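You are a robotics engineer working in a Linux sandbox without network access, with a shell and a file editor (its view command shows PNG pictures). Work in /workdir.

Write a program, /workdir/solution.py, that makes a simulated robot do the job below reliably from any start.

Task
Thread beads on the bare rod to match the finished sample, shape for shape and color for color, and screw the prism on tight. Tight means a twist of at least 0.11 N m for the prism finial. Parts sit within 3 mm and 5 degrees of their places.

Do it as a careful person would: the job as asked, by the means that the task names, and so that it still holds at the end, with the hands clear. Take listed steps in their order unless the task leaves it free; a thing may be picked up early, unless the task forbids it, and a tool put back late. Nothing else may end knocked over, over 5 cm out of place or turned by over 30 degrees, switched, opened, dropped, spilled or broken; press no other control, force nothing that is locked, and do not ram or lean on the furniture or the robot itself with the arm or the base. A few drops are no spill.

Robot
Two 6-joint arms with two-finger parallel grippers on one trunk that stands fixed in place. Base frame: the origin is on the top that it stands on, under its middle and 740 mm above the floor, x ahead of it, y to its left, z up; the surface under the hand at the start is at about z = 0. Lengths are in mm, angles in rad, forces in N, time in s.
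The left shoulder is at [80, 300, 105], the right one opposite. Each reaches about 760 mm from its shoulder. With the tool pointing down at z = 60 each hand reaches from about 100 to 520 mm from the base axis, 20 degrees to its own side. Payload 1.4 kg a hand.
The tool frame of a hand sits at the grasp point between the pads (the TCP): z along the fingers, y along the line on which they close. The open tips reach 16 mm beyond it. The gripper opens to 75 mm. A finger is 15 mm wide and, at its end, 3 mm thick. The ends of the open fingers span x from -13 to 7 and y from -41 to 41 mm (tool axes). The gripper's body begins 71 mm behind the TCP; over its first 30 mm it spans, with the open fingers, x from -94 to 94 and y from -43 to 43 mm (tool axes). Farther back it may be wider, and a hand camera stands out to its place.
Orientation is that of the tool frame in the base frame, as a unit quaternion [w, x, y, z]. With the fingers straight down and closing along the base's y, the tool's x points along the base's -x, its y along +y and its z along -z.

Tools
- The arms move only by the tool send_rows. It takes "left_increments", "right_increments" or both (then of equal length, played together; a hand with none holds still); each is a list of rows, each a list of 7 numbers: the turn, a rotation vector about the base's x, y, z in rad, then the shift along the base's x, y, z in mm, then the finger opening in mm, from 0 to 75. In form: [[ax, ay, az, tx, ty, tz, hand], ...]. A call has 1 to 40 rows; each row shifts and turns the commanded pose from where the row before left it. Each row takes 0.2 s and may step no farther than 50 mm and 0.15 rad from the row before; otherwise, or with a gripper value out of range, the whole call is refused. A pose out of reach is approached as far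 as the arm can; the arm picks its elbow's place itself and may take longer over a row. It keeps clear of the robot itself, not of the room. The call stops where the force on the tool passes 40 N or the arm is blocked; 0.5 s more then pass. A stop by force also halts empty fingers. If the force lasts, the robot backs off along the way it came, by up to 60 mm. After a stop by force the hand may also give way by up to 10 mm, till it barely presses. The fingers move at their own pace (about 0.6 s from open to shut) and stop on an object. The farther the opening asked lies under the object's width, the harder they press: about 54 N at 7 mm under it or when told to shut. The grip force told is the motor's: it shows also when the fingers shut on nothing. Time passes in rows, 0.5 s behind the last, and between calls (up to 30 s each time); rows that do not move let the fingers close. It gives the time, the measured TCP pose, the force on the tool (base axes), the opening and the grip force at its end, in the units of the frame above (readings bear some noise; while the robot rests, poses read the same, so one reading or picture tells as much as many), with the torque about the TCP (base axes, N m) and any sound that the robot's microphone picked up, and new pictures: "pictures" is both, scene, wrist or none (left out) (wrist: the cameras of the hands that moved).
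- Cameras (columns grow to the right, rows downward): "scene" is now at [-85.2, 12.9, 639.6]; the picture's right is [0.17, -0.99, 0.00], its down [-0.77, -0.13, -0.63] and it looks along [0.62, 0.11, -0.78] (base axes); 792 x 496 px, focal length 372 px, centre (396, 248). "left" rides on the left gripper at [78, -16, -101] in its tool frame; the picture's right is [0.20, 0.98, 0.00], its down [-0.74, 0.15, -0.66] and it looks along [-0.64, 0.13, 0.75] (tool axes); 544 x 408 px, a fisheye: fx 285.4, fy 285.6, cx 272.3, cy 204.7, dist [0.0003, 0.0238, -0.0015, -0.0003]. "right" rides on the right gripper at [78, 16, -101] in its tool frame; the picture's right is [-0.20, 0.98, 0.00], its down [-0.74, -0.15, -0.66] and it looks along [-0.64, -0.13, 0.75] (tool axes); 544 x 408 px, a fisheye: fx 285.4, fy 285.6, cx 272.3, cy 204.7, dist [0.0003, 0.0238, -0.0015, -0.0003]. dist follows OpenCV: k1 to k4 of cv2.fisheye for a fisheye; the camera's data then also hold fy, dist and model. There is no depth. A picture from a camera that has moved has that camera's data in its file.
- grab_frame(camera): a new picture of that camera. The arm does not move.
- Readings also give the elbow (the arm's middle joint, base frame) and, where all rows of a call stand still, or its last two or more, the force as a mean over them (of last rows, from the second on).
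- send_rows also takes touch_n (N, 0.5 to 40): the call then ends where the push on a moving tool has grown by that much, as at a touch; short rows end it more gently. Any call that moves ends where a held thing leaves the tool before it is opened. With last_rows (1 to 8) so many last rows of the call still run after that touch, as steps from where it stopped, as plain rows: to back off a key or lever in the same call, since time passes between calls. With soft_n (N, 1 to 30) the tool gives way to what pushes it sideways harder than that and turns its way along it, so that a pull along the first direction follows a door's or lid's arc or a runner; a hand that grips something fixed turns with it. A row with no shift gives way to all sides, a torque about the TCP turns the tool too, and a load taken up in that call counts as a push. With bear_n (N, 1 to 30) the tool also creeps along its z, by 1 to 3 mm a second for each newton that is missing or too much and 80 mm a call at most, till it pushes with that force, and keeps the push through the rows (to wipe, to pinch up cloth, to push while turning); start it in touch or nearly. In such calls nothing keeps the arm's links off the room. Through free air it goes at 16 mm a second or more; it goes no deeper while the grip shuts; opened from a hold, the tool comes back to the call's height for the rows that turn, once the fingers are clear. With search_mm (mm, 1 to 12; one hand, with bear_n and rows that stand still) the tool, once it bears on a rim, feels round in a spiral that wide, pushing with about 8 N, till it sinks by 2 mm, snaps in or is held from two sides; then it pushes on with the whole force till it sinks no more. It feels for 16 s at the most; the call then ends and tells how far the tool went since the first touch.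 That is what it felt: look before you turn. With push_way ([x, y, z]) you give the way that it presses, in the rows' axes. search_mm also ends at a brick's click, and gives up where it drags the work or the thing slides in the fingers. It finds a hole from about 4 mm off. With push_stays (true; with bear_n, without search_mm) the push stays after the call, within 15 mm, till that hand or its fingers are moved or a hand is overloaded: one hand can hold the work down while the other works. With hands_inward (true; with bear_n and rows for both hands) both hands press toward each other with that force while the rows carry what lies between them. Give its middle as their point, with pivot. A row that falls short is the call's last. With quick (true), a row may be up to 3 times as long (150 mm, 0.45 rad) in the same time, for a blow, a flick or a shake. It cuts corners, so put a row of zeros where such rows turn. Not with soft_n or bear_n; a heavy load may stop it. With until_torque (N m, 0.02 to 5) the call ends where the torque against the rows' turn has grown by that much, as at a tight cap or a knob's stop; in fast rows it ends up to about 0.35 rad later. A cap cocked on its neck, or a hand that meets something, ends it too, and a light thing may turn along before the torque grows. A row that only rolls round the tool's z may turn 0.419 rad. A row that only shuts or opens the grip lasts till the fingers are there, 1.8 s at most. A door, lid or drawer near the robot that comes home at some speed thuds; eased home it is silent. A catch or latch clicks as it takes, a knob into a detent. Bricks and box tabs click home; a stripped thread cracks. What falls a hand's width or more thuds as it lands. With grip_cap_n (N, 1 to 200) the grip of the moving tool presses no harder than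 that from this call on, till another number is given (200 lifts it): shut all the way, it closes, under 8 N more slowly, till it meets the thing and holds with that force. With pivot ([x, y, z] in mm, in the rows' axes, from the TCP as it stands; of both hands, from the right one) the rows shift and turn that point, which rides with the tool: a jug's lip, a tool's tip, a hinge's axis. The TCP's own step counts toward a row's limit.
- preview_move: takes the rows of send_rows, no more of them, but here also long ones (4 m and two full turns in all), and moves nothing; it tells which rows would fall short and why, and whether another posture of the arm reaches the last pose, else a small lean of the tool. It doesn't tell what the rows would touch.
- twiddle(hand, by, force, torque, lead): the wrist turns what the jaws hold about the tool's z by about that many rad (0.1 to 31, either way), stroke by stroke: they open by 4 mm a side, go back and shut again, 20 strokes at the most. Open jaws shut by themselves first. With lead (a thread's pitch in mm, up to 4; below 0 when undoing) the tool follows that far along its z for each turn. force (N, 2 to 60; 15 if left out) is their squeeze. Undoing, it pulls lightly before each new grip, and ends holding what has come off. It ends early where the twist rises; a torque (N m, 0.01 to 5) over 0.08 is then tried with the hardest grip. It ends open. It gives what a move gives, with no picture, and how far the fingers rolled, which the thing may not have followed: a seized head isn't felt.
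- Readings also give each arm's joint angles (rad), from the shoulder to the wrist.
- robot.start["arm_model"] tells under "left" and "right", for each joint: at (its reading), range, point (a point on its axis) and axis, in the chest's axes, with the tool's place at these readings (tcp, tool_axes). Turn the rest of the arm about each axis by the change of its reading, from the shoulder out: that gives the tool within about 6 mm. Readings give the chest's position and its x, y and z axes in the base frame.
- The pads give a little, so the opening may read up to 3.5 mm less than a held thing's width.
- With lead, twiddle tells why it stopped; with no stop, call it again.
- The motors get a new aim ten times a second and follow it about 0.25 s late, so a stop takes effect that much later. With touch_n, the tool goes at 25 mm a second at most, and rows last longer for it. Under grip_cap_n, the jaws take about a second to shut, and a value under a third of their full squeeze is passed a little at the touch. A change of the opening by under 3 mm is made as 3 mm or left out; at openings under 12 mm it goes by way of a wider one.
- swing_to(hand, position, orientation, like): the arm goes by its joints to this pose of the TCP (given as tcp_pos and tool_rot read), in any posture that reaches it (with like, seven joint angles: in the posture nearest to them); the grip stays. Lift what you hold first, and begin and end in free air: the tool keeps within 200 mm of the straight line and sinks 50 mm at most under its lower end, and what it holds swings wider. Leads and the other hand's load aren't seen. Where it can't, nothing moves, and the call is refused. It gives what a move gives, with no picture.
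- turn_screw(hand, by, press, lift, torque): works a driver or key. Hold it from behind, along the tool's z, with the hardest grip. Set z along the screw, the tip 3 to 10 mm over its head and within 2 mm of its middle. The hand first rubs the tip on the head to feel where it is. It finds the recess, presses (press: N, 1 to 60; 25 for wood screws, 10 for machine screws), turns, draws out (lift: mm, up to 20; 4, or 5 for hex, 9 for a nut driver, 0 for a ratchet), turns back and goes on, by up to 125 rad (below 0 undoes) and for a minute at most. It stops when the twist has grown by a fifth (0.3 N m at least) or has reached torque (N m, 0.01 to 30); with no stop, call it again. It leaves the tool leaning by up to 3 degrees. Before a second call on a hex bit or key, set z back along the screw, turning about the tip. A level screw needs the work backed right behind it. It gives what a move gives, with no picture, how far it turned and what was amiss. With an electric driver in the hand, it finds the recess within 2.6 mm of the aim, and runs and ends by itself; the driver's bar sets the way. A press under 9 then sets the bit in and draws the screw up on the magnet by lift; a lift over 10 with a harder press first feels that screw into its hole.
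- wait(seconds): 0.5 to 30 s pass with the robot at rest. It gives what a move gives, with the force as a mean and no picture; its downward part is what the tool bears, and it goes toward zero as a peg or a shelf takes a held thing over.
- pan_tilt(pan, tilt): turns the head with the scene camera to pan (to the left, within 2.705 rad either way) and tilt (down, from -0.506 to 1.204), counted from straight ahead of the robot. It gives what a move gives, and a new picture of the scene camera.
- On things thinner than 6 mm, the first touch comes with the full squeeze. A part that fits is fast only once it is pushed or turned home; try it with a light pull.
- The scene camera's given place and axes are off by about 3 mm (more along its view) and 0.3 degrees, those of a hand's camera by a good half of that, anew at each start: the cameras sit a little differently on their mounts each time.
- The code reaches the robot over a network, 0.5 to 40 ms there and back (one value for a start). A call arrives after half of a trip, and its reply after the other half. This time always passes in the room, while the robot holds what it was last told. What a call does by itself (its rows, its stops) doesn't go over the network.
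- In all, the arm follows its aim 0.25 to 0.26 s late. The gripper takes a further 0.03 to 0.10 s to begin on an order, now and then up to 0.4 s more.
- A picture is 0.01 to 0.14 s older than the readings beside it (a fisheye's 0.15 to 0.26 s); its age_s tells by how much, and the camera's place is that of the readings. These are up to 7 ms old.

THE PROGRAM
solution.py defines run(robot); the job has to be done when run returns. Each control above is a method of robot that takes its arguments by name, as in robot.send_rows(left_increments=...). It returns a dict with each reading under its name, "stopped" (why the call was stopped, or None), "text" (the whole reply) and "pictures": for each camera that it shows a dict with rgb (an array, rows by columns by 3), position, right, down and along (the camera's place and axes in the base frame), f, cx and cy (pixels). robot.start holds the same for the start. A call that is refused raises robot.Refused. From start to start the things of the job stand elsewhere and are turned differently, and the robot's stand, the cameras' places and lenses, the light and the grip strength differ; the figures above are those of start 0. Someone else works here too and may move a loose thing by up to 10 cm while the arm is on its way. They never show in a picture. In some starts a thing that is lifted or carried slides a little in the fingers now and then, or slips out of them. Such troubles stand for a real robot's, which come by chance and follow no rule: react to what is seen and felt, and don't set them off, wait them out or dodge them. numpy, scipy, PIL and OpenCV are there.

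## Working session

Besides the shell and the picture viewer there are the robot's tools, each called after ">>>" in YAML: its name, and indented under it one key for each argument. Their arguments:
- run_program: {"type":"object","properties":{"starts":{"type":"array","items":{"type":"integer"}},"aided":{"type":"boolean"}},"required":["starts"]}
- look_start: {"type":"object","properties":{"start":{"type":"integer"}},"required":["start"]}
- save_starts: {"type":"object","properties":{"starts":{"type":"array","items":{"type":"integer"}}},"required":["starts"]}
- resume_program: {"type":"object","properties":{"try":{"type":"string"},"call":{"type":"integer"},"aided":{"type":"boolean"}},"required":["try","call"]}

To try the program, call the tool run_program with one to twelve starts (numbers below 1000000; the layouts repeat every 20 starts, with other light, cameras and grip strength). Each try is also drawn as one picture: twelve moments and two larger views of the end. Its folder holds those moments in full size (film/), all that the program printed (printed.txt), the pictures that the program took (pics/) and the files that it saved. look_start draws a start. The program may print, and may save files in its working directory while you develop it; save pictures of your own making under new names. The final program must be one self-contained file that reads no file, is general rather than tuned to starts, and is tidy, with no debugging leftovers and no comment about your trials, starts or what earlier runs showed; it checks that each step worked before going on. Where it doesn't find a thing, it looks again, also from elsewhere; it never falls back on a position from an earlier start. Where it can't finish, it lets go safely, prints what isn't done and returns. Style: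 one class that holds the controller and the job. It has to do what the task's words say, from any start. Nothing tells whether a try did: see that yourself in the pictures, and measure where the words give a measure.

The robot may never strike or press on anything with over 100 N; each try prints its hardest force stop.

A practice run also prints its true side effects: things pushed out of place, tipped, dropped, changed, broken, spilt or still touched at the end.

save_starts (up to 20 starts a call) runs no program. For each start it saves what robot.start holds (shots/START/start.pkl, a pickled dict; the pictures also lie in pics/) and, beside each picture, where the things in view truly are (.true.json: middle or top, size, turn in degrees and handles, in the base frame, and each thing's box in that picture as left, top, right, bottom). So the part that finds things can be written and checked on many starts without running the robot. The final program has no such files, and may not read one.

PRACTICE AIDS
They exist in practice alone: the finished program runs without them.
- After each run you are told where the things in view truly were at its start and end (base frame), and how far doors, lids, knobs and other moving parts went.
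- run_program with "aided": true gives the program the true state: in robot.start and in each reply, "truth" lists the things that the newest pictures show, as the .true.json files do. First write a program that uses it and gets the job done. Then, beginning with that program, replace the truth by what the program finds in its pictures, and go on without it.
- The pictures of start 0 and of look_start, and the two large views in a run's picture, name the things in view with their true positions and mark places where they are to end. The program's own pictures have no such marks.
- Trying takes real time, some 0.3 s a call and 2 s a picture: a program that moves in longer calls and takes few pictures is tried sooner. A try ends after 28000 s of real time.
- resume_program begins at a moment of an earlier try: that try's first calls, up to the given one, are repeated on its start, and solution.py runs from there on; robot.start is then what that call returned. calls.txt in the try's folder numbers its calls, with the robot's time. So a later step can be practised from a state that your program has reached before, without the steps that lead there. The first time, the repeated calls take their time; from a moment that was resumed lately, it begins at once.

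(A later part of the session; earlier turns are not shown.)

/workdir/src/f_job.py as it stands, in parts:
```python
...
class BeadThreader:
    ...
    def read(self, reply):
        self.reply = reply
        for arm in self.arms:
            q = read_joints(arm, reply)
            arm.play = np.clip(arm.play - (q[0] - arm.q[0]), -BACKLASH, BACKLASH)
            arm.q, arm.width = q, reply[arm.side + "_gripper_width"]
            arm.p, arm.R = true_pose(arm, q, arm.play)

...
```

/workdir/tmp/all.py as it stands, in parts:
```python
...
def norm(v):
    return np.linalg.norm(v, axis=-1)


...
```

```bash
cd /workdir && cat src/f_job.py
```

```text
# ---------------------------------------------------------------- the job

HEAD_POLE = [block((0, 0), 25, 60), block((0, 0), 90, 46), block((-35, 0), 250, 35), block((-130, 0), 560, 45)]
PAD = np.array([0.0, 0.0, 7.0])
TIP_CORNERS = np.array([[7, 0, 16], [-2, 0, 16]])
LIFT = 60
TIGHT = 0.18


def make_thing(kind, colour, p, R=np.eye(3)):
    return SimpleNamespace(kind=kind, colour=colour, shape="flat" if colour not in HUES else "faceted", p=p, R=R,
                           sights={}, fits={}, scores={}, faith=0)


def length_of(thing):
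    return 2 * PRISM_HALF if thing.kind == "prism" else SHAPES[thing.shape].height


def width_of(thing):
    return 2 * PRISM_RADIUS if thing.kind == "prism" else SHAPES[thing.shape].width


def lying(thing):
    return abs(thing.R[2, 2]) < 0.7


def rest_height(thing):
    return (width_of(thing) if lying(thing) else length_of(thing)) / 2


def name_of(thing):
    return "the prism" if thing.colour == "brass" else f"the {thing.shape} {thing.colour} bead"


def make_load(thing, p, R):
    """A thing as it sits in a tool that takes it at this pose."""
    axes = R.T @ thing.R
    if thing.kind == "bead" and lying(thing) and axes[0, 2] > 0:
        axes = axes * [1, -1, -1]
    return SimpleNamespace(thing=thing, p=(thing.p - p) @ R, R=axes, rest_axes=axes, lean=np.arctan2(-R[2, 0], -R[2, 2]),
                           size=PRISM_HALF if thing.kind == "prism" else 17, relayed=False)


def pose_on_rod(load, heading, tip, gap):
    """The tool pose that holds the load upright with its lower end this far over the rod's tip."""
    axis = load.R[:, 2]
    R = attitude(heading, np.arctan2(-axis[0], -axis[2]))
    R = turn(np.cross(R @ axis, UP)) @ R
    return tip + np.multiply.outer(gap + length_of(load.thing) / 2, UP) - R @ load.p, R


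class BeadThreader:
    def __init__(self, robot):
        self.robot = robot
        self.arms = [make_arm(robot.start, side) for side in ("left", "right")]
        self.head = SimpleNamespace(side="scene", errors=np.zeros(6))
        self.random = np.random.default_rng(0)
        self.reply = self.rod = self.sample = None
        self.loose, self.former, self.clutter, self.pattern, self.stack = [], [], [], [], []
        self.prism_on = self.tight = False
        self.read(robot.start)

    # ------------------------------------------------------------ moving

    def read(self, reply):
        self.reply = reply
        for arm in self.arms:
            q = read_joints(arm, reply)
            arm.play = np.clip(arm.play - (q[0] - arm.q[0]), -BACKLASH, BACKLASH)
            arm.q, arm.width = q, reply[arm.side + "_gripper_width"]
            arm.p, arm.R = true_pose(arm, q, arm.play)

    def other(self, arm):
        return self.arms[arm is self.arms[0]]

    def send(self, arm, postures, **options):
        """Sends a row for each posture and tells whether all of them ran."""
        points, _, axes = chain(arm, np.reshape(postures, (-1, 6)))
        for first in range(0, len(axes), 40):
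            rows = []
            for p, R in zip(points[first:first + 40, 6], axes[first:first + 40]):
                rows.append(np.r_[turn_vector(R @ arm.aim[1].T), p - arm.aim[0], arm.opening].tolist())
                arm.aim = p, R
            self.read(self.robot.send_rows(**{arm.side + "_increments": rows}, **options))
            cut_short = self.reply["stopped"] or "out of reach" in self.reply["text"]
            if cut_short:
                arm.aim = tool_reading(self.reply, arm.side)
            if arm.load is not None and (arm.width < 0.4 * width_of(arm.load.thing) or "left the tool" in self.reply["text"]):
                lost, arm.load = arm.load.thing, None
                raise RuntimeError(f"{name_of(lost)} left the fingers")
            if cut_short:
                return False
        return True

    def trim(self, arm, shift_gain, turn_gain=0.0):
        """Makes the next rows take up a share of what the soft joints trail their command by."""
        (p, R), (at, axes) = arm.aim, tool_reading(self.reply, arm.side)
        arm.aim = p + shift_gain * np.clip(at - p, -12, 12), turn(turn_gain * np.clip(turn_vector(axes @ R.T), -0.04, 0.04)) @ R

    def follow(self, arm, postures, pace, **options):
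        """Runs through closely spaced postures at up to pace mm a row, easing in and out."""
        points, _, R = chain(arm, postures)
        turned = np.maximum(norm(turn_vector(R[1:] @ inverse(R[:-1]))), np.abs(np.diff(postures, axis=0)).max(1))
        along = np.r_[0, np.cumsum(np.maximum(norm(np.diff(points[:, 6], axis=0)), 300 * turned) + 1e-6)]
        count = int(np.ceil(along[-1] / pace)) + 3
        steps = np.minimum(np.minimum(np.arange(count) + 1, count - np.arange(count)), 4)
        return self.send(arm, interpolate(np.cumsum(steps) / steps.sum() * along[-1], along, postures), **options)

    def glide(self, arm, p, R, pace=20):
        share = np.linspace(0, 1, 12)[:, None]
        postures = solve(arm, arm.p + share * (p - arm.p), turn(share * turn_vector(R @ arm.R.T)) @ arm.R)
        return self.follow(arm, np.clip(postures, arm.low - 0.03, arm.high + 0.03), pace)

    def settle(self, arm, p, R, tolerance, tries=5):
        for _ in range(tries):
            if norm((p - arm.p) * [1, 1, 0.6]) < tolerance:
                break
            self.trim(arm, 0.8, 0.3)
            self.send(arm, solve(arm, p, R))
        return norm(p - arm.p)

    def travel(self, arm, goal):
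        for _ in range(4):
            if norm((goal - arm.q) * JOINT_LEVERS) < 25:
                return
            path = find_path(arm, goal, self.room(arm))
            if path is None:
                break
            self.trim(arm, 0.4, 0.4)
            self.follow(arm, np.vstack([joint_line(a, b) for a, b in zip([arm.q] + path, path)]), 40)
        raise RuntimeError(f"the {arm.side} arm found no free way")

    def park(self, *arms):
        for arm in arms:
            self.travel(arm, arm.parked)

    def grip(self, arm, opening, force=200):
        arm.opening = float(opening)
        self.read(self.robot.send_rows(**{arm.side + "_increments": [[0] * 6 + [arm.opening]]}, grip_cap_n=force))

    # ------------------------------------------------------------ the room as it is known

    def stack_top(self):
        return SEAT + sum(length_of(bead) for bead in self.stack)

    def rod_tip(self):
        return self.rod.p * LEVEL + ROD_TOP * UP

    def room(self, mover=None, without=None, parked=False):
        blocks = HEAD_POLE + self.clutter
        for thing in self.loose:
            if thing is not without:
                half = (PRISM_HALF - PRISM_RADIUS, 0) if thing.kind == "prism" else (0, 0)
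                blocks.append(block(thing.p, thing.p[2] + rest_height(thing), 17, bearing(thing.R[:, 2]), half))
        for stand in filter(None, (self.rod, self.sample)):
            blocks.append(block(stand.p, FOOT_TOP, 0, bearing(stand.R[:, 0]), (FOOT_HALF, FOOT_HALF)))
            if stand is not without:
                top = SAMPLE_TOP if stand is self.sample or self.prism_on else self.stack_top()
                blocks += [block(stand.p, top, 17), block(stand.p, ROD_TOP, 3)]
        balls = [arm_balls(arm, arm.parked if parked else arm.q, arm.width) for arm in self.arms if arm is not mover]
        return SimpleNamespace(blocks=blocks, balls=np.vstack(balls))

    def floor_at(self, p):
        on_foot = any(np.abs((p - stand.p) @ stand.R)[:2].max() < FOOT_HALF for stand in (self.rod, self.sample))
        return FOOT_TOP if on_foot else 0

    def retire(self, thing):
        """Keeps the sightings of a thing that leaves its place, for they still tell about the cameras."""
        if len(thing.sights) > 1:
            self.former.append(SimpleNamespace(p=thing.p, sights=thing.sights))
        thing.sights = {}

    def forget(self, thing):
        self.retire(thing)
        self.loose = [other for other in self.loose if other is not thing]

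    # ------------------------------------------------------------ seeing

    def look(self, *cameras):
        self.read(self.robot.wait(seconds=0.5))
        views = []
        for camera in cameras:
            view = make_view(self.robot.grab_frame(camera=camera.side)["pictures"][camera.side])
            scene = camera is self.head
            view.camera, view.key = camera, "scene" if scene else (camera.side, self.reply["t"])
            view.state = np.r_[view.p, turn_vector(view.R)] if scene else np.r_[camera.q, camera.play]
            self.place_view(view)
            views.append(view)
        return views

    def place_view(self, view):
        view.p, view.R = camera_pose(view.camera, view.state)
        view.jaws = [(arm.p + sign * (arm.width / 2 + 1) * arm.R[:, 1], arm.R * [1, sign, 1])
                     for arm in self.arms for sign in (1, -1)]

    def adjust(self, view):
        calibrate(self.arms + [self.head], [self.rod, self.sample] + self.loose + self.former)
        self.read(self.reply)
        self.place_view(view)

    def in_sight(self, view, p, thing=None):
        return (in_frame(view, p, 18 * view.f[0] / norm(p - view.p)) and not behind_fingers(view, p[None])[0]
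                and not hidden(view.p, p, self.room(without=thing)))

    def note(self, view, thing, seen, offset=0 * UP, blur=1.0):
        doubt = blur * np.hypot(0.35 / view.f[0], 0.4 / norm(seen - view.p))
        thing.sights[view.key, round(offset[2])] = SimpleNamespace(
            side=view.camera.side, state=view.state, way=unit(seen - view.p) @ view.R, offset=offset, doubt=doubt)

    def follow_up(self, view, thing, seen):
        """Takes a thing that shows clearly beside its known place as moved."""
        if norm(np.cross(unit(seen - view.p), thing.p - view.p)) > 3.5 or not thing.sights:
            self.retire(thing)
            thing.p = landing(view, seen - view.p, thing.p[2])

    def sight_loose(self, view, thing, reach, needed, trusted=True):
        """Seeks a bead or the prism near its known place and notes where and in what shape it shows."""
        if thing.kind == "prism":
            fits, needed = {"prism": fit_prism(view, thing.p + NUT_MIDDLE * thing.R[:, 2], reach)}, 0.55 * needed
        else:
            fits = {shape: fit_bead([view], thing.colour, thing.p - SHAPES[shape].height / 2 * UP, shape, [3, 3, 3], reach, True)
                    for shape in shapes_of(thing.colour)}
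        found = max(fits.values(), key=lambda found: found.score)
        if found.match < needed:
            return False
        thing.fits[view.key] = (view.f[0] / norm(thing.p - view.p) * found.match) ** 3, fits
        weights, all_fits = zip(*thing.fits.values())
        thing.scores = {shape: np.average([f[shape].score for f in all_fits], weights=weights) for shape in fits}
        thing.shape = max(fits, key=thing.scores.get)
        thing.R = all_fits[np.argmax(weights)][thing.shape].R
        thing.p = thing.p * LEVEL + (self.floor_at(thing.p) + rest_height(thing)) * UP
        if trusted:
            self.follow_up(view, thing, found.p)
        self.note(view, thing, found.p, blur=4 if thing.kind == "prism" else 0.9 / found.match)
        return True

    def sight_stand(self, view, stand, reach, trusted=True):
        """Notes where a stand's foot and top show; tells whether its foot did."""
        foot = fit([view], [(FOOT_FACE, "white")], stand.p, stand.R, [3, 3, 3, 0, 0, 0.1], reach)
        seen = self.in_sight(view, stand.p, stand) and foot.match > 0.5
        if seen:
            if trusted:
                self.follow_up(view, stand, foot.p)
                stand.R = foot.R
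            self.note(view, stand, foot.p)
        if stand is self.sample:
            top, part = SAMPLE_TOP - PRISM_HALF + NUT_MIDDLE, (NUT - NUT_MIDDLE * UP, "brass")
        else:
            top, part = ROD_TOP, rod_part(25)
        offset = (top - FOOT_TOP) * UP
        if (stand is self.sample or self.stack_top() < ROD_TOP - 30) and self.in_sight(view, stand.p + offset, stand):
            found = fit([view], [part], stand.p + offset, stand.R, [3, 3, 3, 0, 0, 0], reach)
            if found.match > 0.55 and view.camera is not self.head:
                self.note(view, stand, found.p, offset, 1.5)
        return seen

    def candidates(self, view):
        spots = list(disc_spots(view))
        for colour, way, width in colour_blobs(view):
            p = landing(view, way, 13 + self.floor_at(landing(view, way, 13 + FOOT_TOP)))
            if 11 < width * norm(p - view.p) < (28 if colour == "brass" else 42):
                spots.append((colour, p))
        for colour, p in spots:
            known = any(norm(p - thing.p) < (32 if thing.kind == "prism" else 24) for thing in self.loose)
            steep = unit(view.p - p)[2] > 0.45
            if steep and not known and (WORK_LOW < p[:2]).all() and (p[:2] < WORK_HIGH).all() and self.in_sight(view, p):
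                yield make_thing("prism", colour, p - NUT_MIDDLE * UP) if colour == "brass" else make_thing("bead", colour, p)

    def survey(self, view):
        """Brings what is known of the room, the arms and the cameras up to date with a picture."""
        for stand in (self.rod, self.sample):
            self.sight_stand(view, stand, 6)
        for thing in self.loose:
            if self.in_sight(view, thing.p, thing) and (view.camera is self.head or norm(thing.p - view.p) < 520):
                seen = self.sight_loose(view, thing, 7, 0.55)
                thing.faith = min(thing.faith + (1 if seen else -1), 2)
                if thing.faith < 0:
                    self.forget(thing)
        self.adjust(view)
        for thing in self.candidates(view):
            if self.sight_loose(view, thing, 8, 0.8 if view.camera is self.head else 0.7):
                self.loose.append(thing)

    def find_stands(self, view):
        """Finds the sample and the rod where they are not yet known, or no longer stand."""
        feet = find_feet(view)
        if self.sample is None or self.rod is None:
            self.sample = next((make_thing("stand", None, f.p, f.R) for f in feet if f.beaded and not f.bare), self.sample)
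            self.rod = next((make_thing("stand", None, f.p, f.R) for f in feet if f.bare), self.rod)
        else:
            feet = [foot for foot in feet if foot.match > 0.65]
            apart = np.array([[norm(foot.p - stand.p) for foot in feet] for stand in (self.rod, self.sample)])
            for i, j in zip(*linear_sum_assignment(np.minimum(apart, 150))):
                if apart[i, j] < 150:
                    stand = (self.rod, self.sample)[i]
                    self.follow_up(view, stand, feet[j].p)
                    stand.R = feet[j].R
        return self.sample is not None and self.rod is not None

    def overview(self):
        """Surveys the whole table from the head, with the arms out of the way."""
        self.park(*self.arms)
        for pan in (0, 0.4, -0.4):
            if norm(np.subtract(self.reply["head pan, tilt"], [pan, 0.98])) > 0.02:
                self.read(self.robot.pan_tilt(pan=pan, tilt=0.98))
            view, = self.look(self.head)
            if self.find_stands(view):
                self.clutter = []
                self.survey(view)
                self.clutter = find_clutter(view, self.room())
                return view
        raise RuntimeError("the rod or the sample is nowhere to be seen")

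    def vantages(self, arm, target, distances, elevations, margin, subject=None, roll=0.0):
        """Free postures from which the hand's camera has a point in clear sight, and the camera's place in each."""
        uniform, count = self.random.uniform, 1200
        heading, down = bearing(target - arm.base) + uniform(-1.5, 1.5, count), uniform(*elevations, count) * DEG
        way = attitude(heading, np.pi / 2 - down)[..., 2]
        eyes = target - uniform(*distances, (count, 1)) * way
        R = turn(way * uniform(-roll, roll, (count, 1))) @ attitude(heading, uniform(58, 75, count) * DEG - down)
        q = solve(arm, eyes - R @ arm.eye, R)
        reached = slack(arm, q) > 0.05
        q, eyes = q[reached], eyes[reached]
        good = (clearance(arm, q, self.room(arm), 75) > margin) & ~hidden(eyes, target, self.room(arm, subject))
        return q[good], eyes[good]

    def look_from(self, arm, q):
        arm.opening = 75.0
        self.travel(arm, q)
        return self.look(arm)[0]

    def learn_arm(self, arm):
        """Learns an arm's errors by looking at the beads and the rod from postures that differ widely."""
        visited, aligned = [], 0
        for _ in range(14):
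            beads = np.array([thing.p for thing in self.loose if thing.colour in HUES])
            if aligned < 5:
                target = beads[self.random.choice(len(beads), 4 if aligned else 30)].mean(0)
                q, _ = self.vantages(arm, target, (230, 420), (35, 80), 35 if aligned > 1 else 60, roll=0.2 * aligned)
            else:
                q, _ = self.vantages(arm, self.rod_tip(), (170, 300), (15, 45), 25, self.rod)
            if not len(q):
                continue
            eyes, axes = eye_pose(arm, q)
            local = unit(beads - eyes[:, None]) @ axes
            shown = ((local[..., 2] > 0.72) & (-0.5 < local[..., 1]) & (local[..., 1] < -0.1)).sum(1)
            novelty = np.min([norm(q - earlier) for earlier in visited], axis=0) if visited else 0
            visited.append(q[np.argmax(np.minimum(shown, 5) + 0.1 * shown + aligned * novelty)])
            view = self.look_from(arm, visited[-1])
            if aligned < 5:
                if not align(view, self.loose):
                    continue
                for thing in self.loose:
                    if thing.kind == "bead" and self.in_sight(view, thing.p, thing):
                        self.sight_loose(view, thing, 12, 0.6, trusted=False)
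                self.adjust(view)
            self.survey(view)
            aligned += 1
            if aligned == 8:
                break
        if aligned < 3:
            raise RuntimeError(f"the {arm.side} hand's camera did not recognise the beads")

    def side_views(self, arm, stand):
        """Pictures of the lower and the upper half of a stand's column."""
        views = []
        for height in (95, 205):
            target = stand.p * LEVEL + height * UP
            q, eyes = self.vantages(arm, target, (170, 380), (0, 25), 25, stand)
            if len(q):
                views.append(self.look_from(arm, q[np.argmin(norm(eyes - target) + 1.5 * (eyes - target)[:, 2])]))
                self.survey(views[-1])
        return views

    def study(self):
        """Finds the things, calibrates the arms and reads the sample."""
        for arm in self.arms:
            self.glide(arm, *true_pose(arm, arm.parked * [0, 1, 1, 1, 1, 1]), 30)
        self.overview()
        if sum(thing.colour in HUES for thing in self.loose) < 3:
            raise RuntimeError("the beads are nowhere to be seen")
        views = []
        for arm in self.arms:
            self.learn_arm(arm)
            views += self.side_views(arm, self.sample)
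            self.overview()
        if not views:
            raise RuntimeError("no hand can look at the sample")
        self.pattern = read_stack(views, self.sample.p)
        print("The sample, from the bottom:", ", ".join(map(name_of, self.pattern)))
```

```bash
cd /workdir && cat src/g_handling.py; cat dev/mk.sh dev/z_dev.py dev/hooks.py
```

```text
    # ------------------------------------------------------------ choosing and planning

    def wanted(self):
        """The loose thing that goes on the rod next, or None if none is known."""
        slots = self.pattern[len(self.stack):]
        if not slots:
            prisms = [thing for thing in self.loose if thing.kind == "prism"]
            return max(prisms, key=lambda thing: thing.faith + thing.scores["prism"], default=None)
        slots = [slot for slot in slots if slot.colour == slots[0].colour]
        beads = [thing for thing in self.loose if thing.colour == slots[0].colour]
        misfit = np.full((len(slots), len(beads) + len(slots)), 0.1)
        for i, slot in enumerate(slots):
            for k, bead in enumerate(beads):
                common = max(slot.scores[shape] + bead.scores[shape] for shape in bead.scores)
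                misfit[i, k] = slot.scores[slot.shape] + bead.scores[bead.shape] - common - 0.01 * bead.faith
        choice = linear_sum_assignment(misfit)[1][0]
        return beads[choice] if choice < len(beads) else None

    def seek(self):
        """The thing that goes on next; the hands' cameras comb the table if the head does not see it."""
        spots = [self.rod.p + [110, 0, -18], self.sample.p + [90, 0, -18]]
        spots += [np.array([x, y, 13.0]) for x in (330, 540, 120) for y in (120, -120, 370, -370)]
        for spot in spots:
            for arm in sorted(self.arms, key=lambda arm: norm(arm.base - spot)):
                if self.wanted() is not None:
                    return self.wanted()
                self.park(self.other(arm))
                q, eyes = self.vantages(arm, spot, (220, 420), (35, 85), 30)
                if len(q):
                    self.survey(self.look_from(arm, q[np.argmax(unit(eyes - spot)[:, 2])]))
        return self.wanted()

    def rod_heading(self, arm, load):
        """The best heading at which this arm can put its load on the rod, and its merit (-inf if there is none)."""
        headings = bearing(self.rod.p - arm.base) + np.arange(-70, 71, 5) * DEG
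        gaps = np.array([[-10 if load.thing.kind == "prism" else -50], [10], [28]])
        q = solve(arm, *pose_on_rod(load, headings, self.rod_tip(), gaps))
        free, gap = slack(arm, q).min(0), clearance(arm, q, self.room(arm, self.rod, parked=True), 50).min(0)
        across = np.abs(np.sin(headings - bearing(self.rod.p - self.other(arm).base)))
        merit = np.where((free > 0.03) & (gap > 12), 10 * np.minimum(free, 0.2) + np.minimum(gap, 40) / 20 + across
                         - 0.7 * np.abs(q[1, :, 4]), -np.inf)
        return headings[np.argmax(merit)], merit.max()

    def over_table(self, arm, p, R, room, opening):
        """For tool poses at the table: the postures above them, and a merit that is -inf where the way down is barred."""
        q = solve(arm, p + np.multiply.outer([[0], [LIFT / 2], [LIFT]], UP), R)
        free, gap = slack(arm, q).min(0), np.full(len(p), -1.0)
        gap[free > 0.01] = clearance(arm, q[:, free > 0.01], room, opening, tips_down=True).min(0)
        return q[2], np.where(gap > 0, 10 * np.minimum(free, 0.15) + 1.5 * np.sqrt(np.clip(gap, 0, 18))
                              - 0.7 * np.abs(q[0, :, 4]) - 0.3 * np.abs(q[0, :, 5]), -np.inf)

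    def grasps(self, arm, thing, room):
        """The ways in which an arm can take a thing, best first."""
        if lying(thing):
            heading, lean = combinations(bearing(thing.R[:, 2]) + [0, np.pi], np.arange(-30, 46, 7.5) * DEG)
        else:
            sides = SHAPES[thing.shape].sides
            heading, lean = combinations(bearing(thing.R[:, 0]) + (np.arange(sides) + 0.5) * 2 * np.pi / sides,
                                         np.array([-15, 0, 15, 30, 34, 38, 42, 46]) * DEG)
        R = attitude(heading, lean)
        p = thing.p - R @ PAD
        p[:, 2] = np.maximum(p[:, 2], thing.p[2] - rest_height(thing) + 1.5 - (R @ TIP_CORNERS.T)[:, 2].min(1))
        opening = width_of(thing) + 17
        above, merit = self.over_table(arm, p, R, room, opening)
        merit = merit + 2 * np.exp(-norm((above - arm.q) * JOINT_LEVERS) / 40) - lying(thing) * lean
        return [SimpleNamespace(arm=arm, p=p[i], R=R[i], lean=lean[i], above=above[i], merit=merit[i], opening=opening,
                                load=make_load(thing, p[i], R[i])) for i in np.argsort(-merit) if merit[i] > -np.inf]

    def direct_grasp(self, thing, known_as):
        """The best grasp with which a thing can go straight to the rod."""
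        best = None
        for arm in self.arms:
            at_rod = {}
            for grasp in self.grasps(arm, thing, self.room(arm, known_as, parked=True)):
                key = tuple(np.round(grasp.load.R[:, 2], 2))
                if key not in at_rod:
                    at_rod[key] = self.rod_heading(arm, grasp.load)[1]
                grasp.merit += at_rod[key]
                if grasp.merit > (-np.inf if best is None else best.merit):
                    best = grasp
        return best

    def handy_place(self, arm, load, lean):
        """A free place to put a load down, if possible one from which it can go straight to the rod."""
        room = self.room(arm, load.thing, parked=True)
        spots = self.random.uniform([130, -330, 0], [480, 330, 0], (4000, 3))
        space = np.minimum(block_gaps(spots, room.blocks), 70)
        spots, space = spots[space > 40][:500] + rest_height(load.thing) * UP, space[space > 40][:500]
        R = attitude(bearing(spots - arm.base) + self.random.uniform(-2, 2, len(spots)), lean)
        p = spots - R @ load.p
        above, merit = self.over_table(arm, p, R, room, width_of(load.thing) + 17)
        merit, places = merit + space / 15, []
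        for i in self.random.permutation(np.argsort(-merit)[:min(120, np.isfinite(merit).sum())])[:40]:
            moved = SimpleNamespace(**{**vars(load.thing), "p": spots[i], "R": R[i] @ load.rest_axes})
            then = self.direct_grasp(moved, load.thing)
            places.append(SimpleNamespace(p=p[i], R=R[i], above=above[i], thing=moved, useful=then is not None,
                                          merit=merit[i] + (then.merit if then else -10)))
            if sum(place.useful for place in places) == 8:
                break
        return max(places, key=lambda place: place.merit, default=None)

    def plan_grasp(self, thing):
        best = self.direct_grasp(thing, thing)
        if best is not None and best.merit > 6.5:
            return best
        for arm in self.arms:
            for grasp in self.grasps(arm, thing, self.room(arm, thing, parked=True))[:1]:
                place = self.handy_place(arm, grasp.load, grasp.lean)
                grasp.merit -= 0 if place and place.useful else 20
                if place and (best is None or grasp.merit > best.merit):
                    best, grasp.load.relayed = grasp, True
        if best is None:
            raise RuntimeError(f"no hand can get at {name_of(thing)}")
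        return best

    # ------------------------------------------------------------ handling

    def approach(self):
        """Brings a hand over the next thing and makes sure of it from close by; gives the grasp."""
        for _ in range(8):
            thing = self.seek()
            if thing is None:
                break
            grasp = self.plan_grasp(thing)
            arm = grasp.arm
            self.park(self.other(arm))
            view = self.look_from(arm, grasp.above)
            self.survey(view)
            if view.key not in thing.fits and not self.sight_loose(view, thing, 14, 0.5):
                self.forget(thing)
                self.overview()
            elif self.wanted() is thing:
                grasp = self.plan_grasp(thing)
                if grasp.arm is arm and norm((grasp.above - arm.q) * JOINT_LEVERS) < 90:
                    return grasp
        raise RuntimeError("the next piece was not found")

    def take(self, grasp):
        arm, thing = grasp.arm, grasp.load.thing
        arm.opening = float(grasp.opening)
        self.travel(arm, grasp.above)
        for height, tolerance in ((32, 2), (6, 1.5), (0, 0.9)):
            self.glide(arm, grasp.p + height * UP, grasp.R, 10)
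            if self.settle(arm, grasp.p + height * UP, grasp.R, tolerance, 3) > 5:
                self.glide(arm, grasp.p + LIFT * UP, grasp.R)
                raise RuntimeError(f"the fingers did not get down round {name_of(thing)}")
        self.grip(arm, 0, 40)
        if -7 < arm.width - width_of(thing) < 5:
            self.forget(thing)
            arm.load = grasp.load
            arm.load.p = (thing.p - arm.p) @ arm.R * [1, 0, 1]
        else:
            self.grip(arm, grasp.opening)
        self.glide(arm, grasp.p + LIFT * UP, grasp.R)
        if arm.load is None:
            raise RuntimeError(f"the fingers did not close on {name_of(thing)}")

    def put_down(self, arm):
        load, arm.load = arm.load, None
        place = self.handy_place(arm, load, load.lean)
        arm.load = load
        if place is None:
            raise RuntimeError(f"there is no free place for {name_of(load.thing)}")
        self.travel(arm, place.above)
        self.glide(arm, place.p + 10 * UP, place.R)
        self.settle(arm, place.p + 10 * UP, place.R, 2, 3)
        self.glide(arm, place.p - 2 * UP, place.R, 3)
        arm.load = None
        self.grip(arm, width_of(load.thing) + 17)
        self.loose.append(place.thing)
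        place.thing.fits, place.thing.faith = {}, 0
        self.glide(arm, place.p + LIFT * UP, place.R)

    def watch_from_side(self, holder):
        """Brings the other hand's camera to where it sees the rod's tip across the holder's line of sight."""
        arm, tip = self.other(holder), self.rod_tip()
        q, eyes = self.vantages(arm, tip, (170, 400), (2, 18), 25, self.rod)
        if not len(q):
            raise RuntimeError("no place to watch the rod from")
        along = unit((eyes - tip) * LEVEL) @ unit((eye_pose(holder, holder.q)[0] - tip) * LEVEL)
        arm.opening = 75.0
        self.travel(arm, q[np.argmin(norm(eyes - tip) + 300 * (along - 0.15) ** 2)])

    def measure_rod(self, views, tip):
        """Finds the rod's tip in both hands' pictures, and shifts the views to agree on it."""
        free = ROD_TOP - self.stack_top() - 1
        parts = [rod_part(min(free, length)) for length in (12, 45)]
        rod = fit(views, parts, tip, np.eye(3), [4, 4, 3, 0.004, 0.004, 0], 7)
        for view in views:
            single = fit([view], parts, rod.p, rod.R, [1, 1, 2, 0, 0, 0], 2)
            if single.match < 0.3:
                raise RuntimeError("the rod is not where it stood")
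            view.shift = rod.p - single.p
            view.p = view.p + view.shift
        return rod.p

    def measure_load(self, arm, views, reach):
        """Finds how the load sits in the fingers, and gives the middle of its lower end."""
        load, thing = arm.load, arm.load.thing
        parts = [(NUT, "brass")] if thing.kind == "prism" else [(SHAPES[thing.shape].vertices, thing.colour if thing.colour in HUES else None)]
        found = fit(views, parts, arm.p + arm.R @ load.p, arm.R @ load.R, [3, 3, 3, 0.015, 0.015, 0.05], reach)
        if found.match < 0.25:
            raise RuntimeError(f"{name_of(thing)} does not show in the fingers")
        load.p, load.R = (found.p - arm.p) @ arm.R, arm.R.T @ found.R
        return found.p - found.R[:, 2] * length_of(thing) / 2

    def enter(self, arm, heading, tip, depth):
        """Lowers the load in small steps, steering it sideways; tells whether it went this deep over the tip."""
        p, R = pose_on_rod(arm.load, heading, tip, 0)
        self.glide(arm, p + 2.5 * UP, R, 3)
        self.settle(arm, p + 2.5 * UP, R, 0.6, 6)
        for sunk in np.arange(0, depth + 9, 2):
            self.trim(arm, 0.8 * LEVEL)
            self.send(arm, solve(arm, p - np.outer([sunk - 1, sunk], UP), R))
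            if p[2] - arm.p[2] > depth:
                return norm((p - arm.p) * LEVEL) < 4
            if sunk - (p[2] - arm.p[2]) > 8:
                break
        return False

    def thread(self, arm):
        """Steers the load over the rod's tip by both hands' cameras, lowers it and lets go."""
        load, cameras, tip = arm.load, (arm, self.other(arm)), self.rod_tip()
        prism = load.thing.kind == "prism"
        heading = self.rod_heading(arm, load)[0]
        self.travel(arm, solve(arm, *pose_on_rod(load, heading, tip, 28)))
        self.settle(arm, *pose_on_rod(load, heading, tip, 22), 3)
        self.glide(arm, *pose_on_rod(load, heading, tip, 12), 5)
        try:
            self.watch_from_side(arm)
            for _ in range(8):
                views = self.look(*cameras)
                tip = self.measure_rod(views, tip)
                self.measure_load(arm, views, 8)
                if self.enter(arm, heading, tip, 3.5 if prism else 7):
                    after = self.look(*cameras)
                    for view, earlier in zip(after, views):
                        view.p = view.p + earlier.shift
                    end = self.measure_load(arm, after, 5) - tip
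                    if norm(end[:2]) < 3.5 and end[2] < (-2.5 if prism else -4.5):
                        break
                self.glide(arm, *pose_on_rod(load, heading, tip, 12), 5)
            else:
                raise RuntimeError(f"{name_of(load.thing)} would not go on the rod")
            if not prism:
                self.glide(arm, *pose_on_rod(load, heading, tip, max(-50, self.stack_top() + 2 - ROD_TOP)), 6)
            arm.load = None
            self.grip(arm, width_of(load.thing) + 22)
            self.prism_on = prism
            self.stack += [load.thing] * (not prism)
        finally:
            self.glide(arm, *pose_on_rod(load, heading, tip, 28), 15)

    def mount_next(self):
        """Puts the next bead, or after the last one the prism, on the rod."""
        for _ in range(10):
            try:
                grasp = self.approach()
                self.take(grasp)
                if grasp.load.relayed:
                    self.put_down(grasp.arm)
                else:
                    self.thread(grasp.arm)
                    self.overview()
                    return
            except RuntimeError as trouble:
                print(f"Trying again: {trouble}.")
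                for arm in self.arms:
                    if arm.load is not None:
                        self.overview()
                        self.put_down(arm)
            self.overview()
        raise RuntimeError("the next piece could not be put on")

    def run(self):
        self.study()
        while not self.prism_on:
            self.mount_next()
#!/bin/sh
# mk.sh dev | final
cd /workdir; cat src/[a-y]_*.py > solution.py
[ "$1" = final ] || cat dev/z_dev.py >> solution.py
python3 -m py_compile solution.py


import pickle, time, os, traceback, copy
np.set_printoptions(precision=1, suppress=True, linewidth=170)
_OUT = open('out.txt', 'a')
def P(*a): print(*a, file=_OUT, flush=True)
class _Robot:
    def __init__(s, r): s.r, s.start, s.Refused, s.n, s.log, s.T = r, r.start, r.Refused, 0, [], {}; s.keep(r.start)
    def keep(s, o):
        seen = {}
        for t in o.get('truth') or []: seen.setdefault(t['name'], []).append(t)
        s.T.update(seen)
    def __getattr__(s, name):
        def call(**k):
            o = getattr(s.r, name)(**k); s.n += 1; s.keep(o)
            s.pics = {**s.__dict__.get('pics', {}), **(o.get('pictures') or {})}
            s.log.append((name, k, {a: (b if a != 'pictures' else list(b)) for a, b in o.items()}))
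            ex = [l for l in o['text'].split('\n') if not l.startswith(('right_', 'left_', 'chest', 'head', 't:', 'left joints', 'right joints', 'taken', 'picture', 'waited'))]
            if ex and name != 'grab_frame': P(f'  [{s.n}] TEXT', ex)
            return o
        return call
def _state(j): return {k: v for k, v in j.__dict__.items() if k not in ('robot', 'reply')}
def _wrap(name, before=None, after=None):
    f = getattr(BeadThreader, name, None)
    if f is None: return
    def g(j, *a, **k):
        if before: before(j, *a, **k)
        try: r = f(j, *a, **k)
        except RuntimeError as e:
            if not getattr(e, 'told', 0): e.told = 1; P(f'  [{j.robot.n}] !! {name}: {e}')
            raise
        if after: after(j, r, *a, **k)
        return r
    setattr(BeadThreader, name, g)
def _dump(j, tag, **extra):
    os.makedirs('st', exist_ok=True); pickle.dump(dict(state=_state(j), truth=j.robot.T, reply={k: v for k, v in j.reply.items() if k != 'pictures'}, **extra), open(f'st/{j.robot.n:04d}_{tag}.pkl', 'wb'))
def _looked(j, views, *c):
    _dump(j, 'look', views=[{k: v for k, v in vars(w).items() if k != 'image'} for w in views], png=[cv2.imencode('.png', j.robot.pics[w.camera.side]['rgb'])[1] for w in views])
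_wrap('look', after=_looked)
def _surveyed(j, r, view):
    res = []
    for t in [j.rod, j.sample] + j.loose:
        for (k, dz), s in t.sights.items():
            if k == view.key: res.append(norm(unit(t.p + s.offset - view.p) @ view.R - s.way) * view.f[0])
    P(f'[{j.robot.n}] t={j.reply["t"]:.0f} survey {view.camera.side} eye {view.p.round()} n={len(res)} res {np.sort(res)[::-1][:3]} med {np.median(res) if res else 0:.2f} loose {len(j.loose)} former {len(j.former)}')
_wrap('survey', after=_surveyed)
def _studied(j, r):
    P('pattern', [(b.colour, b.shape, round(float(np.diff(sorted(list(b.scores.values()) + [0])[-2:])[0]), 2)) for b in j.pattern])
    P('loose', [(t.colour, t.shape, t.p.round().tolist()[:2], t.faith) for t in j.loose]); _dump(j, 'mark')
_wrap('study', after=_studied)
exec(open('/workdir/dev/hooks.py').read())
def run(robot):
    r = _Robot(robot); t0 = time.time()
    try: main(r)
    except Exception: P(traceback.format_exc()); print(traceback.format_exc()[-600:])
    finally:
        pickle.dump(r.log, open('log.pkl', 'wb')); P('calls', r.n, 'real', round(time.time() - t0), 'cpu', round(time.process_time()))
def main(r):
    BeadThreader(r).study()
```

```bash
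cd /workdir && cat dev/load.py dev/fake.py tmp/plan.py dev/cal.py; ls runs | tail -20
```

```text
import glob,pickle,json,sys,time,os
_s=''.join(open(_f).read() for _f in sorted(glob.glob('/workdir/src/[a-y]_*.py'))); open('/workdir/tmp/all.py','w').write(_s); exec(compile(_s,'/workdir/tmp/all.py','exec'))
np.set_printoptions(precision=2,suppress=True,linewidth=190)
def readpic(path):
    j=json.load(open(path+'.json')); j['rgb']=cv2.imread(path+'.png')[...,::-1].copy(); return j
def truth_of(s):
    T=[]
    for c in('scene','left','right'):
        j=json.load(open(f'/workdir/shots/{s}/pics/000_{c}.true.json'))
        for t in (j if isinstance(j,list) else j['things']):
            if not any(t['name']==u['name'] and t['centre']==u['centre'] for u in T): T.append(t)
    return T
def to_bgr(view): return np.clip(view.image@np.linalg.inv(OPPONENT),0,255).astype(np.uint8)[...,::-1].copy()
def crop(view,p,half_mm=28,size=240,draw=(),text='',gain=1):
    c=project(view,p); h=half_mm*view.f[0]/norm(p-view.p); k=size/2/h
    im=cv2.warpAffine(to_bgr(view),np.float32([[k,0,size/2-k*c[0]],[0,k,size/2-k*c[1]]]),(size,size),flags=cv2.INTER_CUBIC)
    im=np.clip(im*float(gain),0,255).astype(np.uint8)
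    for i,V in enumerate(draw):
        for u in outline(view,V,40)[1]: cv2.circle(im,tuple(np.round((u-c)*k+size/2).astype(int).tolist()),1,[(0,255,255),(0,0,255),(0,255,0),(255,255,0)][i%4],-1)
    for i,l in enumerate(text.split('\n')): cv2.putText(im,l,(2,12+13*i),0,.4,(255,255,255),1)
    return im
def sheet(ims,cols,path='/workdir/tmp/m.png'):
    ims=list(ims); ims+=[0*ims[0]]*(-len(ims)%cols); cv2.imwrite(path,np.vstack([np.hstack(ims[i:i+cols]) for i in range(0,len(ims),cols)]))
exec(open('/workdir/dev/cal.py').read())
def cal_arm(s,h):
    a=make_arm(pickle.load(open(f'/workdir/shots/{s}/start.pkl','rb')),h); e=np.array(CAL[s,h]); e[:6]*=a.signs
    e[6:9]-=np.cross([e[9],e[10],0],[0,0,64]); a.errors=e; return a
def old_views(run,s):
    L=pickle.load(open(f'/workdir/runs/{run}/log.pkl','rb')); A={h:cal_arm(s,h) for h in('left','right')}
    files={h:sorted(glob.glob(f'/workdir/runs/{run}/pics/*_{h}.png')) for h in A}; idx={h:0 for h in A}; out={}
    for n,k,o in L:
        if 'left_tcp_pos' in o:
            for a in A.values():
                q=read_joints(a,o); a.play=np.clip(a.play-(q[0]-a.q[0]),-BACKLASH,BACKLASH); a.q=q
        for h in (o.get('pictures') or {}):
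            if h in A:
                f=files[h][idx[h]][:-4]; idx[h]+=1
                v=make_view(readpic(f)); v.p,v.R=eye_pose(A[h],A[h].q,A[h].play); v.tools={g:true_pose(A[g],A[g].q,A[g].play) for g in A}; out[os.path.basename(f)]=v
    return out
def plane(v,o,ex,ey,r,k=10,step=5,gain=1):
    x,y=np.meshgrid(np.arange(r[0],r[1],1/k),np.arange(r[2],r[3],1/k))
    im=cv2.remap(to_bgr(v),np.float32(project(v,o+x[...,None]*ex+y[...,None]*ey)),None,cv2.INTER_CUBIC); im=np.clip(im*float(gain),0,255).astype(np.uint8)
    for a in range(r[0],r[1],step):
        for b in range(r[2],r[3],step): cv2.circle(im,(int((a-r[0])*k),int((b-r[2])*k)),2 if a%(2*step)==0==b%(2*step) else 1,(0,0,255) if a==0 or b==0 else (0,255,0),-1)
    return im
def restore(path):
    d=pickle.load(open(path,'rb')); j=BeadThreader.__new__(BeadThreader); j.__dict__.update(d['state']); j.reply=d['reply']; j.T=d['truth']; views=[]
    for w,png in zip(d.get('views',[]),d.get('png',[])):
        v=make_view(dict(rgb=cv2.imdecode(png,1),position=[0,0,0],right=[1,0,0],down=[0,1,0],along=[0,0,1],f=1,cx=0,cy=0)); vars(v).update(w); views.append(v)
    return j,views
def looks(run): return sorted(glob.glob(f'/workdir/runs/{run}/st/*_look.pkl'))
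def at(run,n): return restore([f for f in looks(run) if int(os.path.basename(f)[:4])<=n][-1])
COL={'onyx':'black','moonstone':'white','amethyst':'violet','lapis':'blue','amber':'amber','jade':'green','rose':'pink'}
exec(open('/workdir/dev/load.py').read())
class Fake:
    class Refused(Exception): pass
    def __init__(s,n):
        s.start=pickle.load(open(f'/workdir/shots/{n}/start.pkl','rb')); s.o=dict(s.start,stopped=None,text=''); s.A={h:make_arm(s.start,h) for h in('left','right')}; s.n=0
    def send_rows(s,**k):
        s.o=dict(s.o); s.n+=1
        for h,a in s.A.items():
            if h+'_increments' in k:
                p,R=tool_reading(s.o,h)
                for r in k[h+'_increments']:
                    assert norm(np.array(r[:3]))<=.15 and norm(np.array(r[3:6]))<=50,r
                    p=p+r[3:6]; R=turn(r[:3])@R; s.o['t']+=.2
                x,y,z,w=Rotation.from_matrix(R).as_quat(); q=ideal_joints(a,p,R)*a.signs+UPRIGHT_READING
                s.o.update({h+'_tcp_pos':p,h+'_tool_rot':[w,x,y,z],h+'_joint angles':np.insert(q,2,0),h+'_gripper_width':r[6] or 28})
        return s.o
    def wait(s,**k): return s.o
    def pan_tilt(s,**k): return s.o
    def grab_frame(s,camera): return s.start
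exec(open('dev/fake.py').read())
for s in range(20):
    f=Fake(s); j=BeadThreader(f); t0=time.time(); v,=j.look(j.head); j.find_stands(v); j.survey(v); j.clutter=find_clutter(v,j.room())
    for t in truth_of(s):
        if 'bead' in t['name'] or 'prism' in t['name']:
            c=np.array(t['centre']); j.loose=[x for x in j.loose if norm(x.p-c)>25]
            if 'prism' in t['name']: th=make_thing('prism','brass',c,yawed(t['yaw']*DEG+np.pi)@pitched(np.pi/2))
            else: th=make_thing('bead',COL[t['name'].split()[1]],c,yawed(t['yaw']*DEG)); th.shape=t['name'].split()[0]
            j.loose.append(th)
    out=[]
    for th in j.loose:
        try:
            g=j.plan_grasp(th); d=j.direct_grasp(th,th) if g.load.relayed else None
            out.append(f"{th.shape[:2] if th.kind=='bead' else 'PR'}:{g.arm.side[0]}{g.lean/DEG:.0f}{'*' if g.load.relayed else ''}/{g.merit:.0f}"+(f"({d.merit:.0f})" if d else ''))
        except RuntimeError as e: out.append('NONE '+name_of(th))
    print(s,round(time.time()-t0),' '.join(out))
CAL={(0, 'left'): [-0.005655665389017305, 0.008910761064318146, 0.00567157324508871, 0.024816610569450188, -0.022841776083178816, -0.020611145134079915, 8.519235653624847, 0.3410198337979836, -2.65969335885776, -0.00023673181757761776, -0.02231350352635455, -2.8757521151204175, 2.5028298170261434, 2.8375697342968866, -0.000850561864783297, -0.001185631575788087, -0.00048609672939529746, 0.0008570708148033859, 2.5602279596918538e-05, 0.005723854242051102, 0.012281930730979827, 0.0033624753038505083, 0.00233557190489127, 0.000695991976043437], (0, 'right'): [-0.004331418164606818, -0.003252332133614259, -0.014298329040655903, 0.028499391655157486, -0.022506095353882215, 0.03814944582867502, 4.959526305098062, -4.307335342141314, -4.880992034839039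, -0.004967223690604922, -0.005290468454382615, 0.36976059181561755, 0.15871622924722326, -1.2925023945811058, -0.0012647345309042433, -0.003196599913819095, 1.1809831943920189e-05, 0.0005026498940852369, 0.001728772884558185, 0.004738243311092914, 0.015512841537417808, 0.003537861238613591, 0.00138774883877925, 0.0010769586630368273], (1, 'left'): [-0.009299594909408918, 0.010390267446155996, -0.0043250106325647235, 0.07192705245309494, -0.038843683598179274, -0.1365039638563684, 17.942164700827558, -3.179540834145422, -5.592692593796792, -0.00162903561097579, -0.020397577278326143, 0.31798106097834156, 3.906354281396699, -0.011816550217747034, -0.003566797899162315, 0.0012316055931471503, -0.0006871997581692378, 0.0006441624960741796, 0.001193404340711795, 0.002125201526842768, 0.006938844649524227, 0.00233905877583677, 0.0009197379866276664, 0.0008545028747257468], (1, 'right'): [0.004634147187664812, 0.0029078220996158256, -0.0014078198547307983, 0.028830096004759526, 0.016621130800740073, 0.10824678353670888, 9.238207064563909, -3.191367380267387, -3.381121143025965, -0.00046163993424744196, -0.00948992487651321, 1.1890210248436548, -0.15853410676857776, -2.4504455897501405, 0.0001701837179396745, -0.0029824686156038603, 0.00019215756304126908, 0.0004898782750842099, 0.0011480042284173827, 0.004506190237051073, 0.010265131558965234, 0.0018015961387623347, 0.001299713719968484, 0.0010737434188771494], (9, 'left'): [-0.004397116301315709, -0.008137762881004632, 0.0065995032392295, 0.01837111624327503, -0.019595265720231132, 0.02683080727069274, 6.959852667542189, 1.4032607672235942, -2.3847939535472578, 0.0018383043056688507, -0.0042757748244530705, 0.18892107788199317, 2.1071631869670147, 0.6273064198591064, -0.0034491285238810745, -0.0006729852305768129, -0.0005642948253837518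, 0.0009929677321042388, 8.525893147316179e-05, 0.0051485396932309975, 0.011262328186168541, 0.003939629464494662, 0.0020155532682154835, 0.0009284446877227302], (9, 'right'): [-0.007925156151451729, 0.005182468232289535, -0.01957453793242378, 0.017113537597659056, -0.031546531920170706, 0.006374809554488613, 3.353455634446216, -3.688217284163382, -6.459914708259815, -0.002314175849568174, -0.011085123045988268, -0.7952982838953211, 1.2650446967727043, -1.1971218446478311, 0.00012535655437721644, 0.0015058327300650942, -0.0003574751833369519, 0.0001885217092819978, 0.00244926840600465, 0.004332946082457044, 0.008416487846390354, 0.0019714815972119728, 0.003013181184378987, 0.0009521941213085427], (13, 'left'): [-0.006543338718837803, 0.012285848974739779, 0.0013038531605345462, 0.0572697436115986, -0.028946896776785823, -0.0039302259565065605, 15.803522377104533, 0.3060652844943097, -3.3058834014024603, 0.002641903579736829, -0.020901877006841253, -2.2799152342116518, 2.984547058424354, 0.5872220046565774, -0.001625545059607203, -8.764418738925073e-05, -0.0006029142368721265, 0.000598278202990614, 0.0010907840360547074, 0.004508870556967266, 0.011894599339456517, 0.002540097915683329, 0.001561110276574815, 0.0009842752935980208], (13, 'right'): [-0.0038172031090334788, 0.011428893822327243, -0.008260731777745322, -0.00993777315443782, -0.0151140710336525, -0.01919060491185987, 0.7392234124183503, -1.3569001392451705, -2.102172395430133, -0.00011788547227560621, -0.020173816960605072, -3.2251556206215386, -0.33962480278325907, 2.207024168806707, 0.002160240738952393, -0.0012768729038326009, -2.5323851753048244e-05, 0.0004731778142837592, 0.002809680102318878, 0.003634098171798368, 0.016217272794770983, 0.002469059726029647, 0.0008548338102090812, 0.0011595298942886944]}
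003_start0
004_start0
004_start1
004_start13
004_start9
005_start0
006_start0
007_start0
008_start0
009_start0
010_start0
011_start0
012_start0
013_start0
014_start0
014_start13
015_start0
015_start10
015_start11
015_start5
```

View /workdir/start0/pics/000_scene.png

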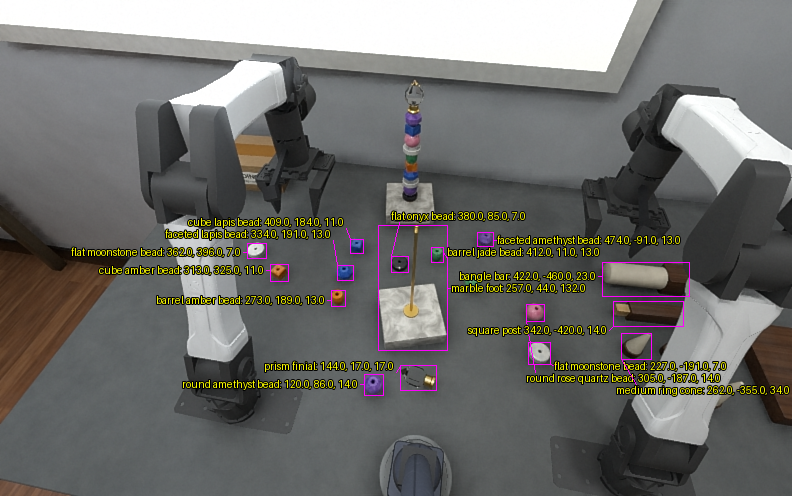

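```bash
cd /workdir && python3 - <<'E'
import re
s=open('src/f_job.py').read()
s=s.replace("""            known = any(norm(p - thing.p) < (32 if thing.kind == "prism" else 24) for thing in self.loose)
""","""            known = any(norm(p - thing.p) < (24 if thing.kind == "bead" else 32)
                        for thing in [self.rod, self.sample] + self.loose)
""")
open('src/f_job.py','w').write(s)
E
sh dev/mk.sh dev
```

```text
(no output)
```

>>> run_program:
  starts: [0,13]
  aided: true

```text
start 0: the program ran to its end; ended at 142 s after 73 calls; force stops 0; side effects: none; picture: runs/016_start0/film.png
truly, at the start (base frame, mm): marble foot middle [257.0, 44.0, 132.0], turned -72.0 degrees; flat onyx bead middle [380.0, 85.0, 7.0], turned 124.0 degrees; round amethyst bead middle [120.0, 86.0, 14.0], turned 9.0 degrees; flat moonstone bead middle [227.0, -191.0, 7.0], turned 5.0 degrees; faceted lapis bead middle [334.0, 191.0, 13.0], turned -133.0 degrees; cube amber bead middle [313.0, 325.0, 11.0], turned -66.0 degrees; barrel jade bead middle [412.0, 11.0, 13.0], turned -16.0 degrees; flat moonstone bead middle [362.0, 396.0, 7.0], turned -143.0 degrees; round rose quartz bead middle [305.0, -187.0, 14.0], turned 129.0 degrees; cube lapis bead middle [409.0, 184.0, 11.0], turned 44.0 degrees; faceted amethyst bead middle [474.0, -91.0, 13.0], turned -76.0 degrees; prism finial middle [144.0, 17.0, 17.0], turned -102.0 degrees; square post middle [342.0, -420.0, 14.0], turned 4.0 degrees; medium ring cone middle [262.0, -355.0, 34.0], turned -90.0 degrees; bangle bar middle [422.0, -460.0, 23.0], turned -88.0 degrees; barrel amber bead middle [273.0, 189.0, 13.0], turned -53.0 degrees
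truly, at the end (base frame, mm): marble foot middle [257.0, 44.0, 132.0], turned -72.0 degrees; flat onyx bead middle [380.0, 85.0, 7.0], turned 124.0 degrees; round amethyst bead middle [120.0, 86.0, 14.0], turned 9.0 degrees; flat moonstone bead middle [227.0, -191.0, 7.0], turned 5.0 degrees; faceted lapis bead middle [334.0, 191.0, 13.0], turned -133.0 degrees; cube amber bead middle [313.0, 325.0, 11.0], turned -66.0 degrees; barrel jade bead middle [412.0, 11.0, 13.0], turned -16.0 degrees; flat moonstone bead middle [362.0, 396.0, 7.0], turned -143.0 degrees; round rose quartz bead middle [305.0, -187.0, 14.0], turned 129.0 degrees; cube lapis bead middle [409.0, 184.0, 11.0], turned 44.0 degrees; faceted amethyst bead middle [474.0, -91.0, 13.0], turned -76.0 degrees; prism finial middle [144.0, 17.0, 17.0], turned -102.0 degrees; tall ring cone middle [192.0, -460.0, 42.0], turned -90.0 degrees; short ring cone middle [262.0, -490.0, 26.0], turned -90.0 degrees; short ring cone middle [267.0, -422.0, 26.0], turned -90.0 degrees; medium ring cone middle [192.0, -390.0, 34.0], turned -90.0 degrees
The sample, from the bottom: the flat black bead, the round violet bead, the flat white bead, the faceted blue bead, the cube amber bead, the barrel green bead, the flat white bead, the round pink bead, the cube blue bead, the faceted violet bead

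start 13: the program ran to its end; ended at 145 s after 73 calls; force stops 0; side effects: none; picture: runs/016_start13/film.png
truly, at the start (base frame, mm): marble foot middle [347.0, 4.0, 132.0], turned -68.0 degrees; flat onyx bead middle [185.0, 51.0, 7.0], turned -51.0 degrees; round amethyst bead middle [236.0, 133.0, 14.0], turned -32.0 degrees; flat moonstone bead middle [205.0, -130.0, 7.0], turned 59.0 degrees; faceted lapis bead middle [475.0, 82.0, 13.0], turned 167.0 degrees; cube amber bead middle [468.0, 145.0, 11.0], turned 53.0 degrees; barrel jade bead middle [245.0, -38.0, 13.0], turned -10.0 degrees; flat moonstone bead middle [364.0, 210.0, 7.0], turned -98.0 degrees; round rose quartz bead middle [119.0, -13.0, 14.0], turned 101.0 degrees; cube lapis bead middle [136.0, 197.0, 11.0], turned 31.0 degrees; faceted amethyst bead middle [539.0, -73.0, 13.0], turned -84.0 degrees; prism finial middle [130.0, -163.0, 17.0], turned -85.0 degrees; medium ring cone middle [312.0, -405.0, 34.0], turned -90.0 degrees; barrel amber bead middle [323.0, 139.0, 13.0], turned -53.0 degrees; square post middle [392.0, -470.0, 14.0], turned 4.0 degrees; round jade bead middle [404.0, -118.0, 14.0], turned -154.0 degrees
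truly, at the end (base frame, mm): marble foot middle [347.0, 4.0, 132.0], turned -68.0 degrees; flat onyx bead middle [185.0, 51.0, 7.0], turned -51.0 degrees; round amethyst bead middle [236.0, 133.0, 14.0], turned -32.0 degrees; flat moonstone bead middle [205.0, -130.0, 7.0], turned 59.0 degrees; faceted lapis bead middle [475.0, 82.0, 13.0], turned 167.0 degrees; cube amber bead middle [468.0, 145.0, 11.0], turned 53.0 degrees; barrel jade bead middle [245.0, -38.0, 13.0], turned -10.0 degrees; flat moonstone bead middle [364.0, 210.0, 7.0], turned -98.0 degrees; round rose quartz bead middle [119.0, -13.0, 14.0], turned 101.0 degrees; cube lapis bead middle [136.0, 197.0, 11.0], turned 31.0 degrees; faceted amethyst bead middle [539.0, -73.0, 13.0], turned -84.0 degrees; prism finial middle [130.0, -163.0, 17.0], turned -85.0 degrees; medium ring cone middle [242.0, -440.0, 34.0], turned -90.0 degrees; short ring cone middle [317.0, -472.0, 26.0], turned -90.0 degrees
The sample, from the bottom: the flat black bead, the round violet bead, the flat white bead, the faceted blue bead, the cube amber bead, the barrel green bead, the flat white bead, the faceted pink bead, the cube blue bead, the faceted violet bead
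```

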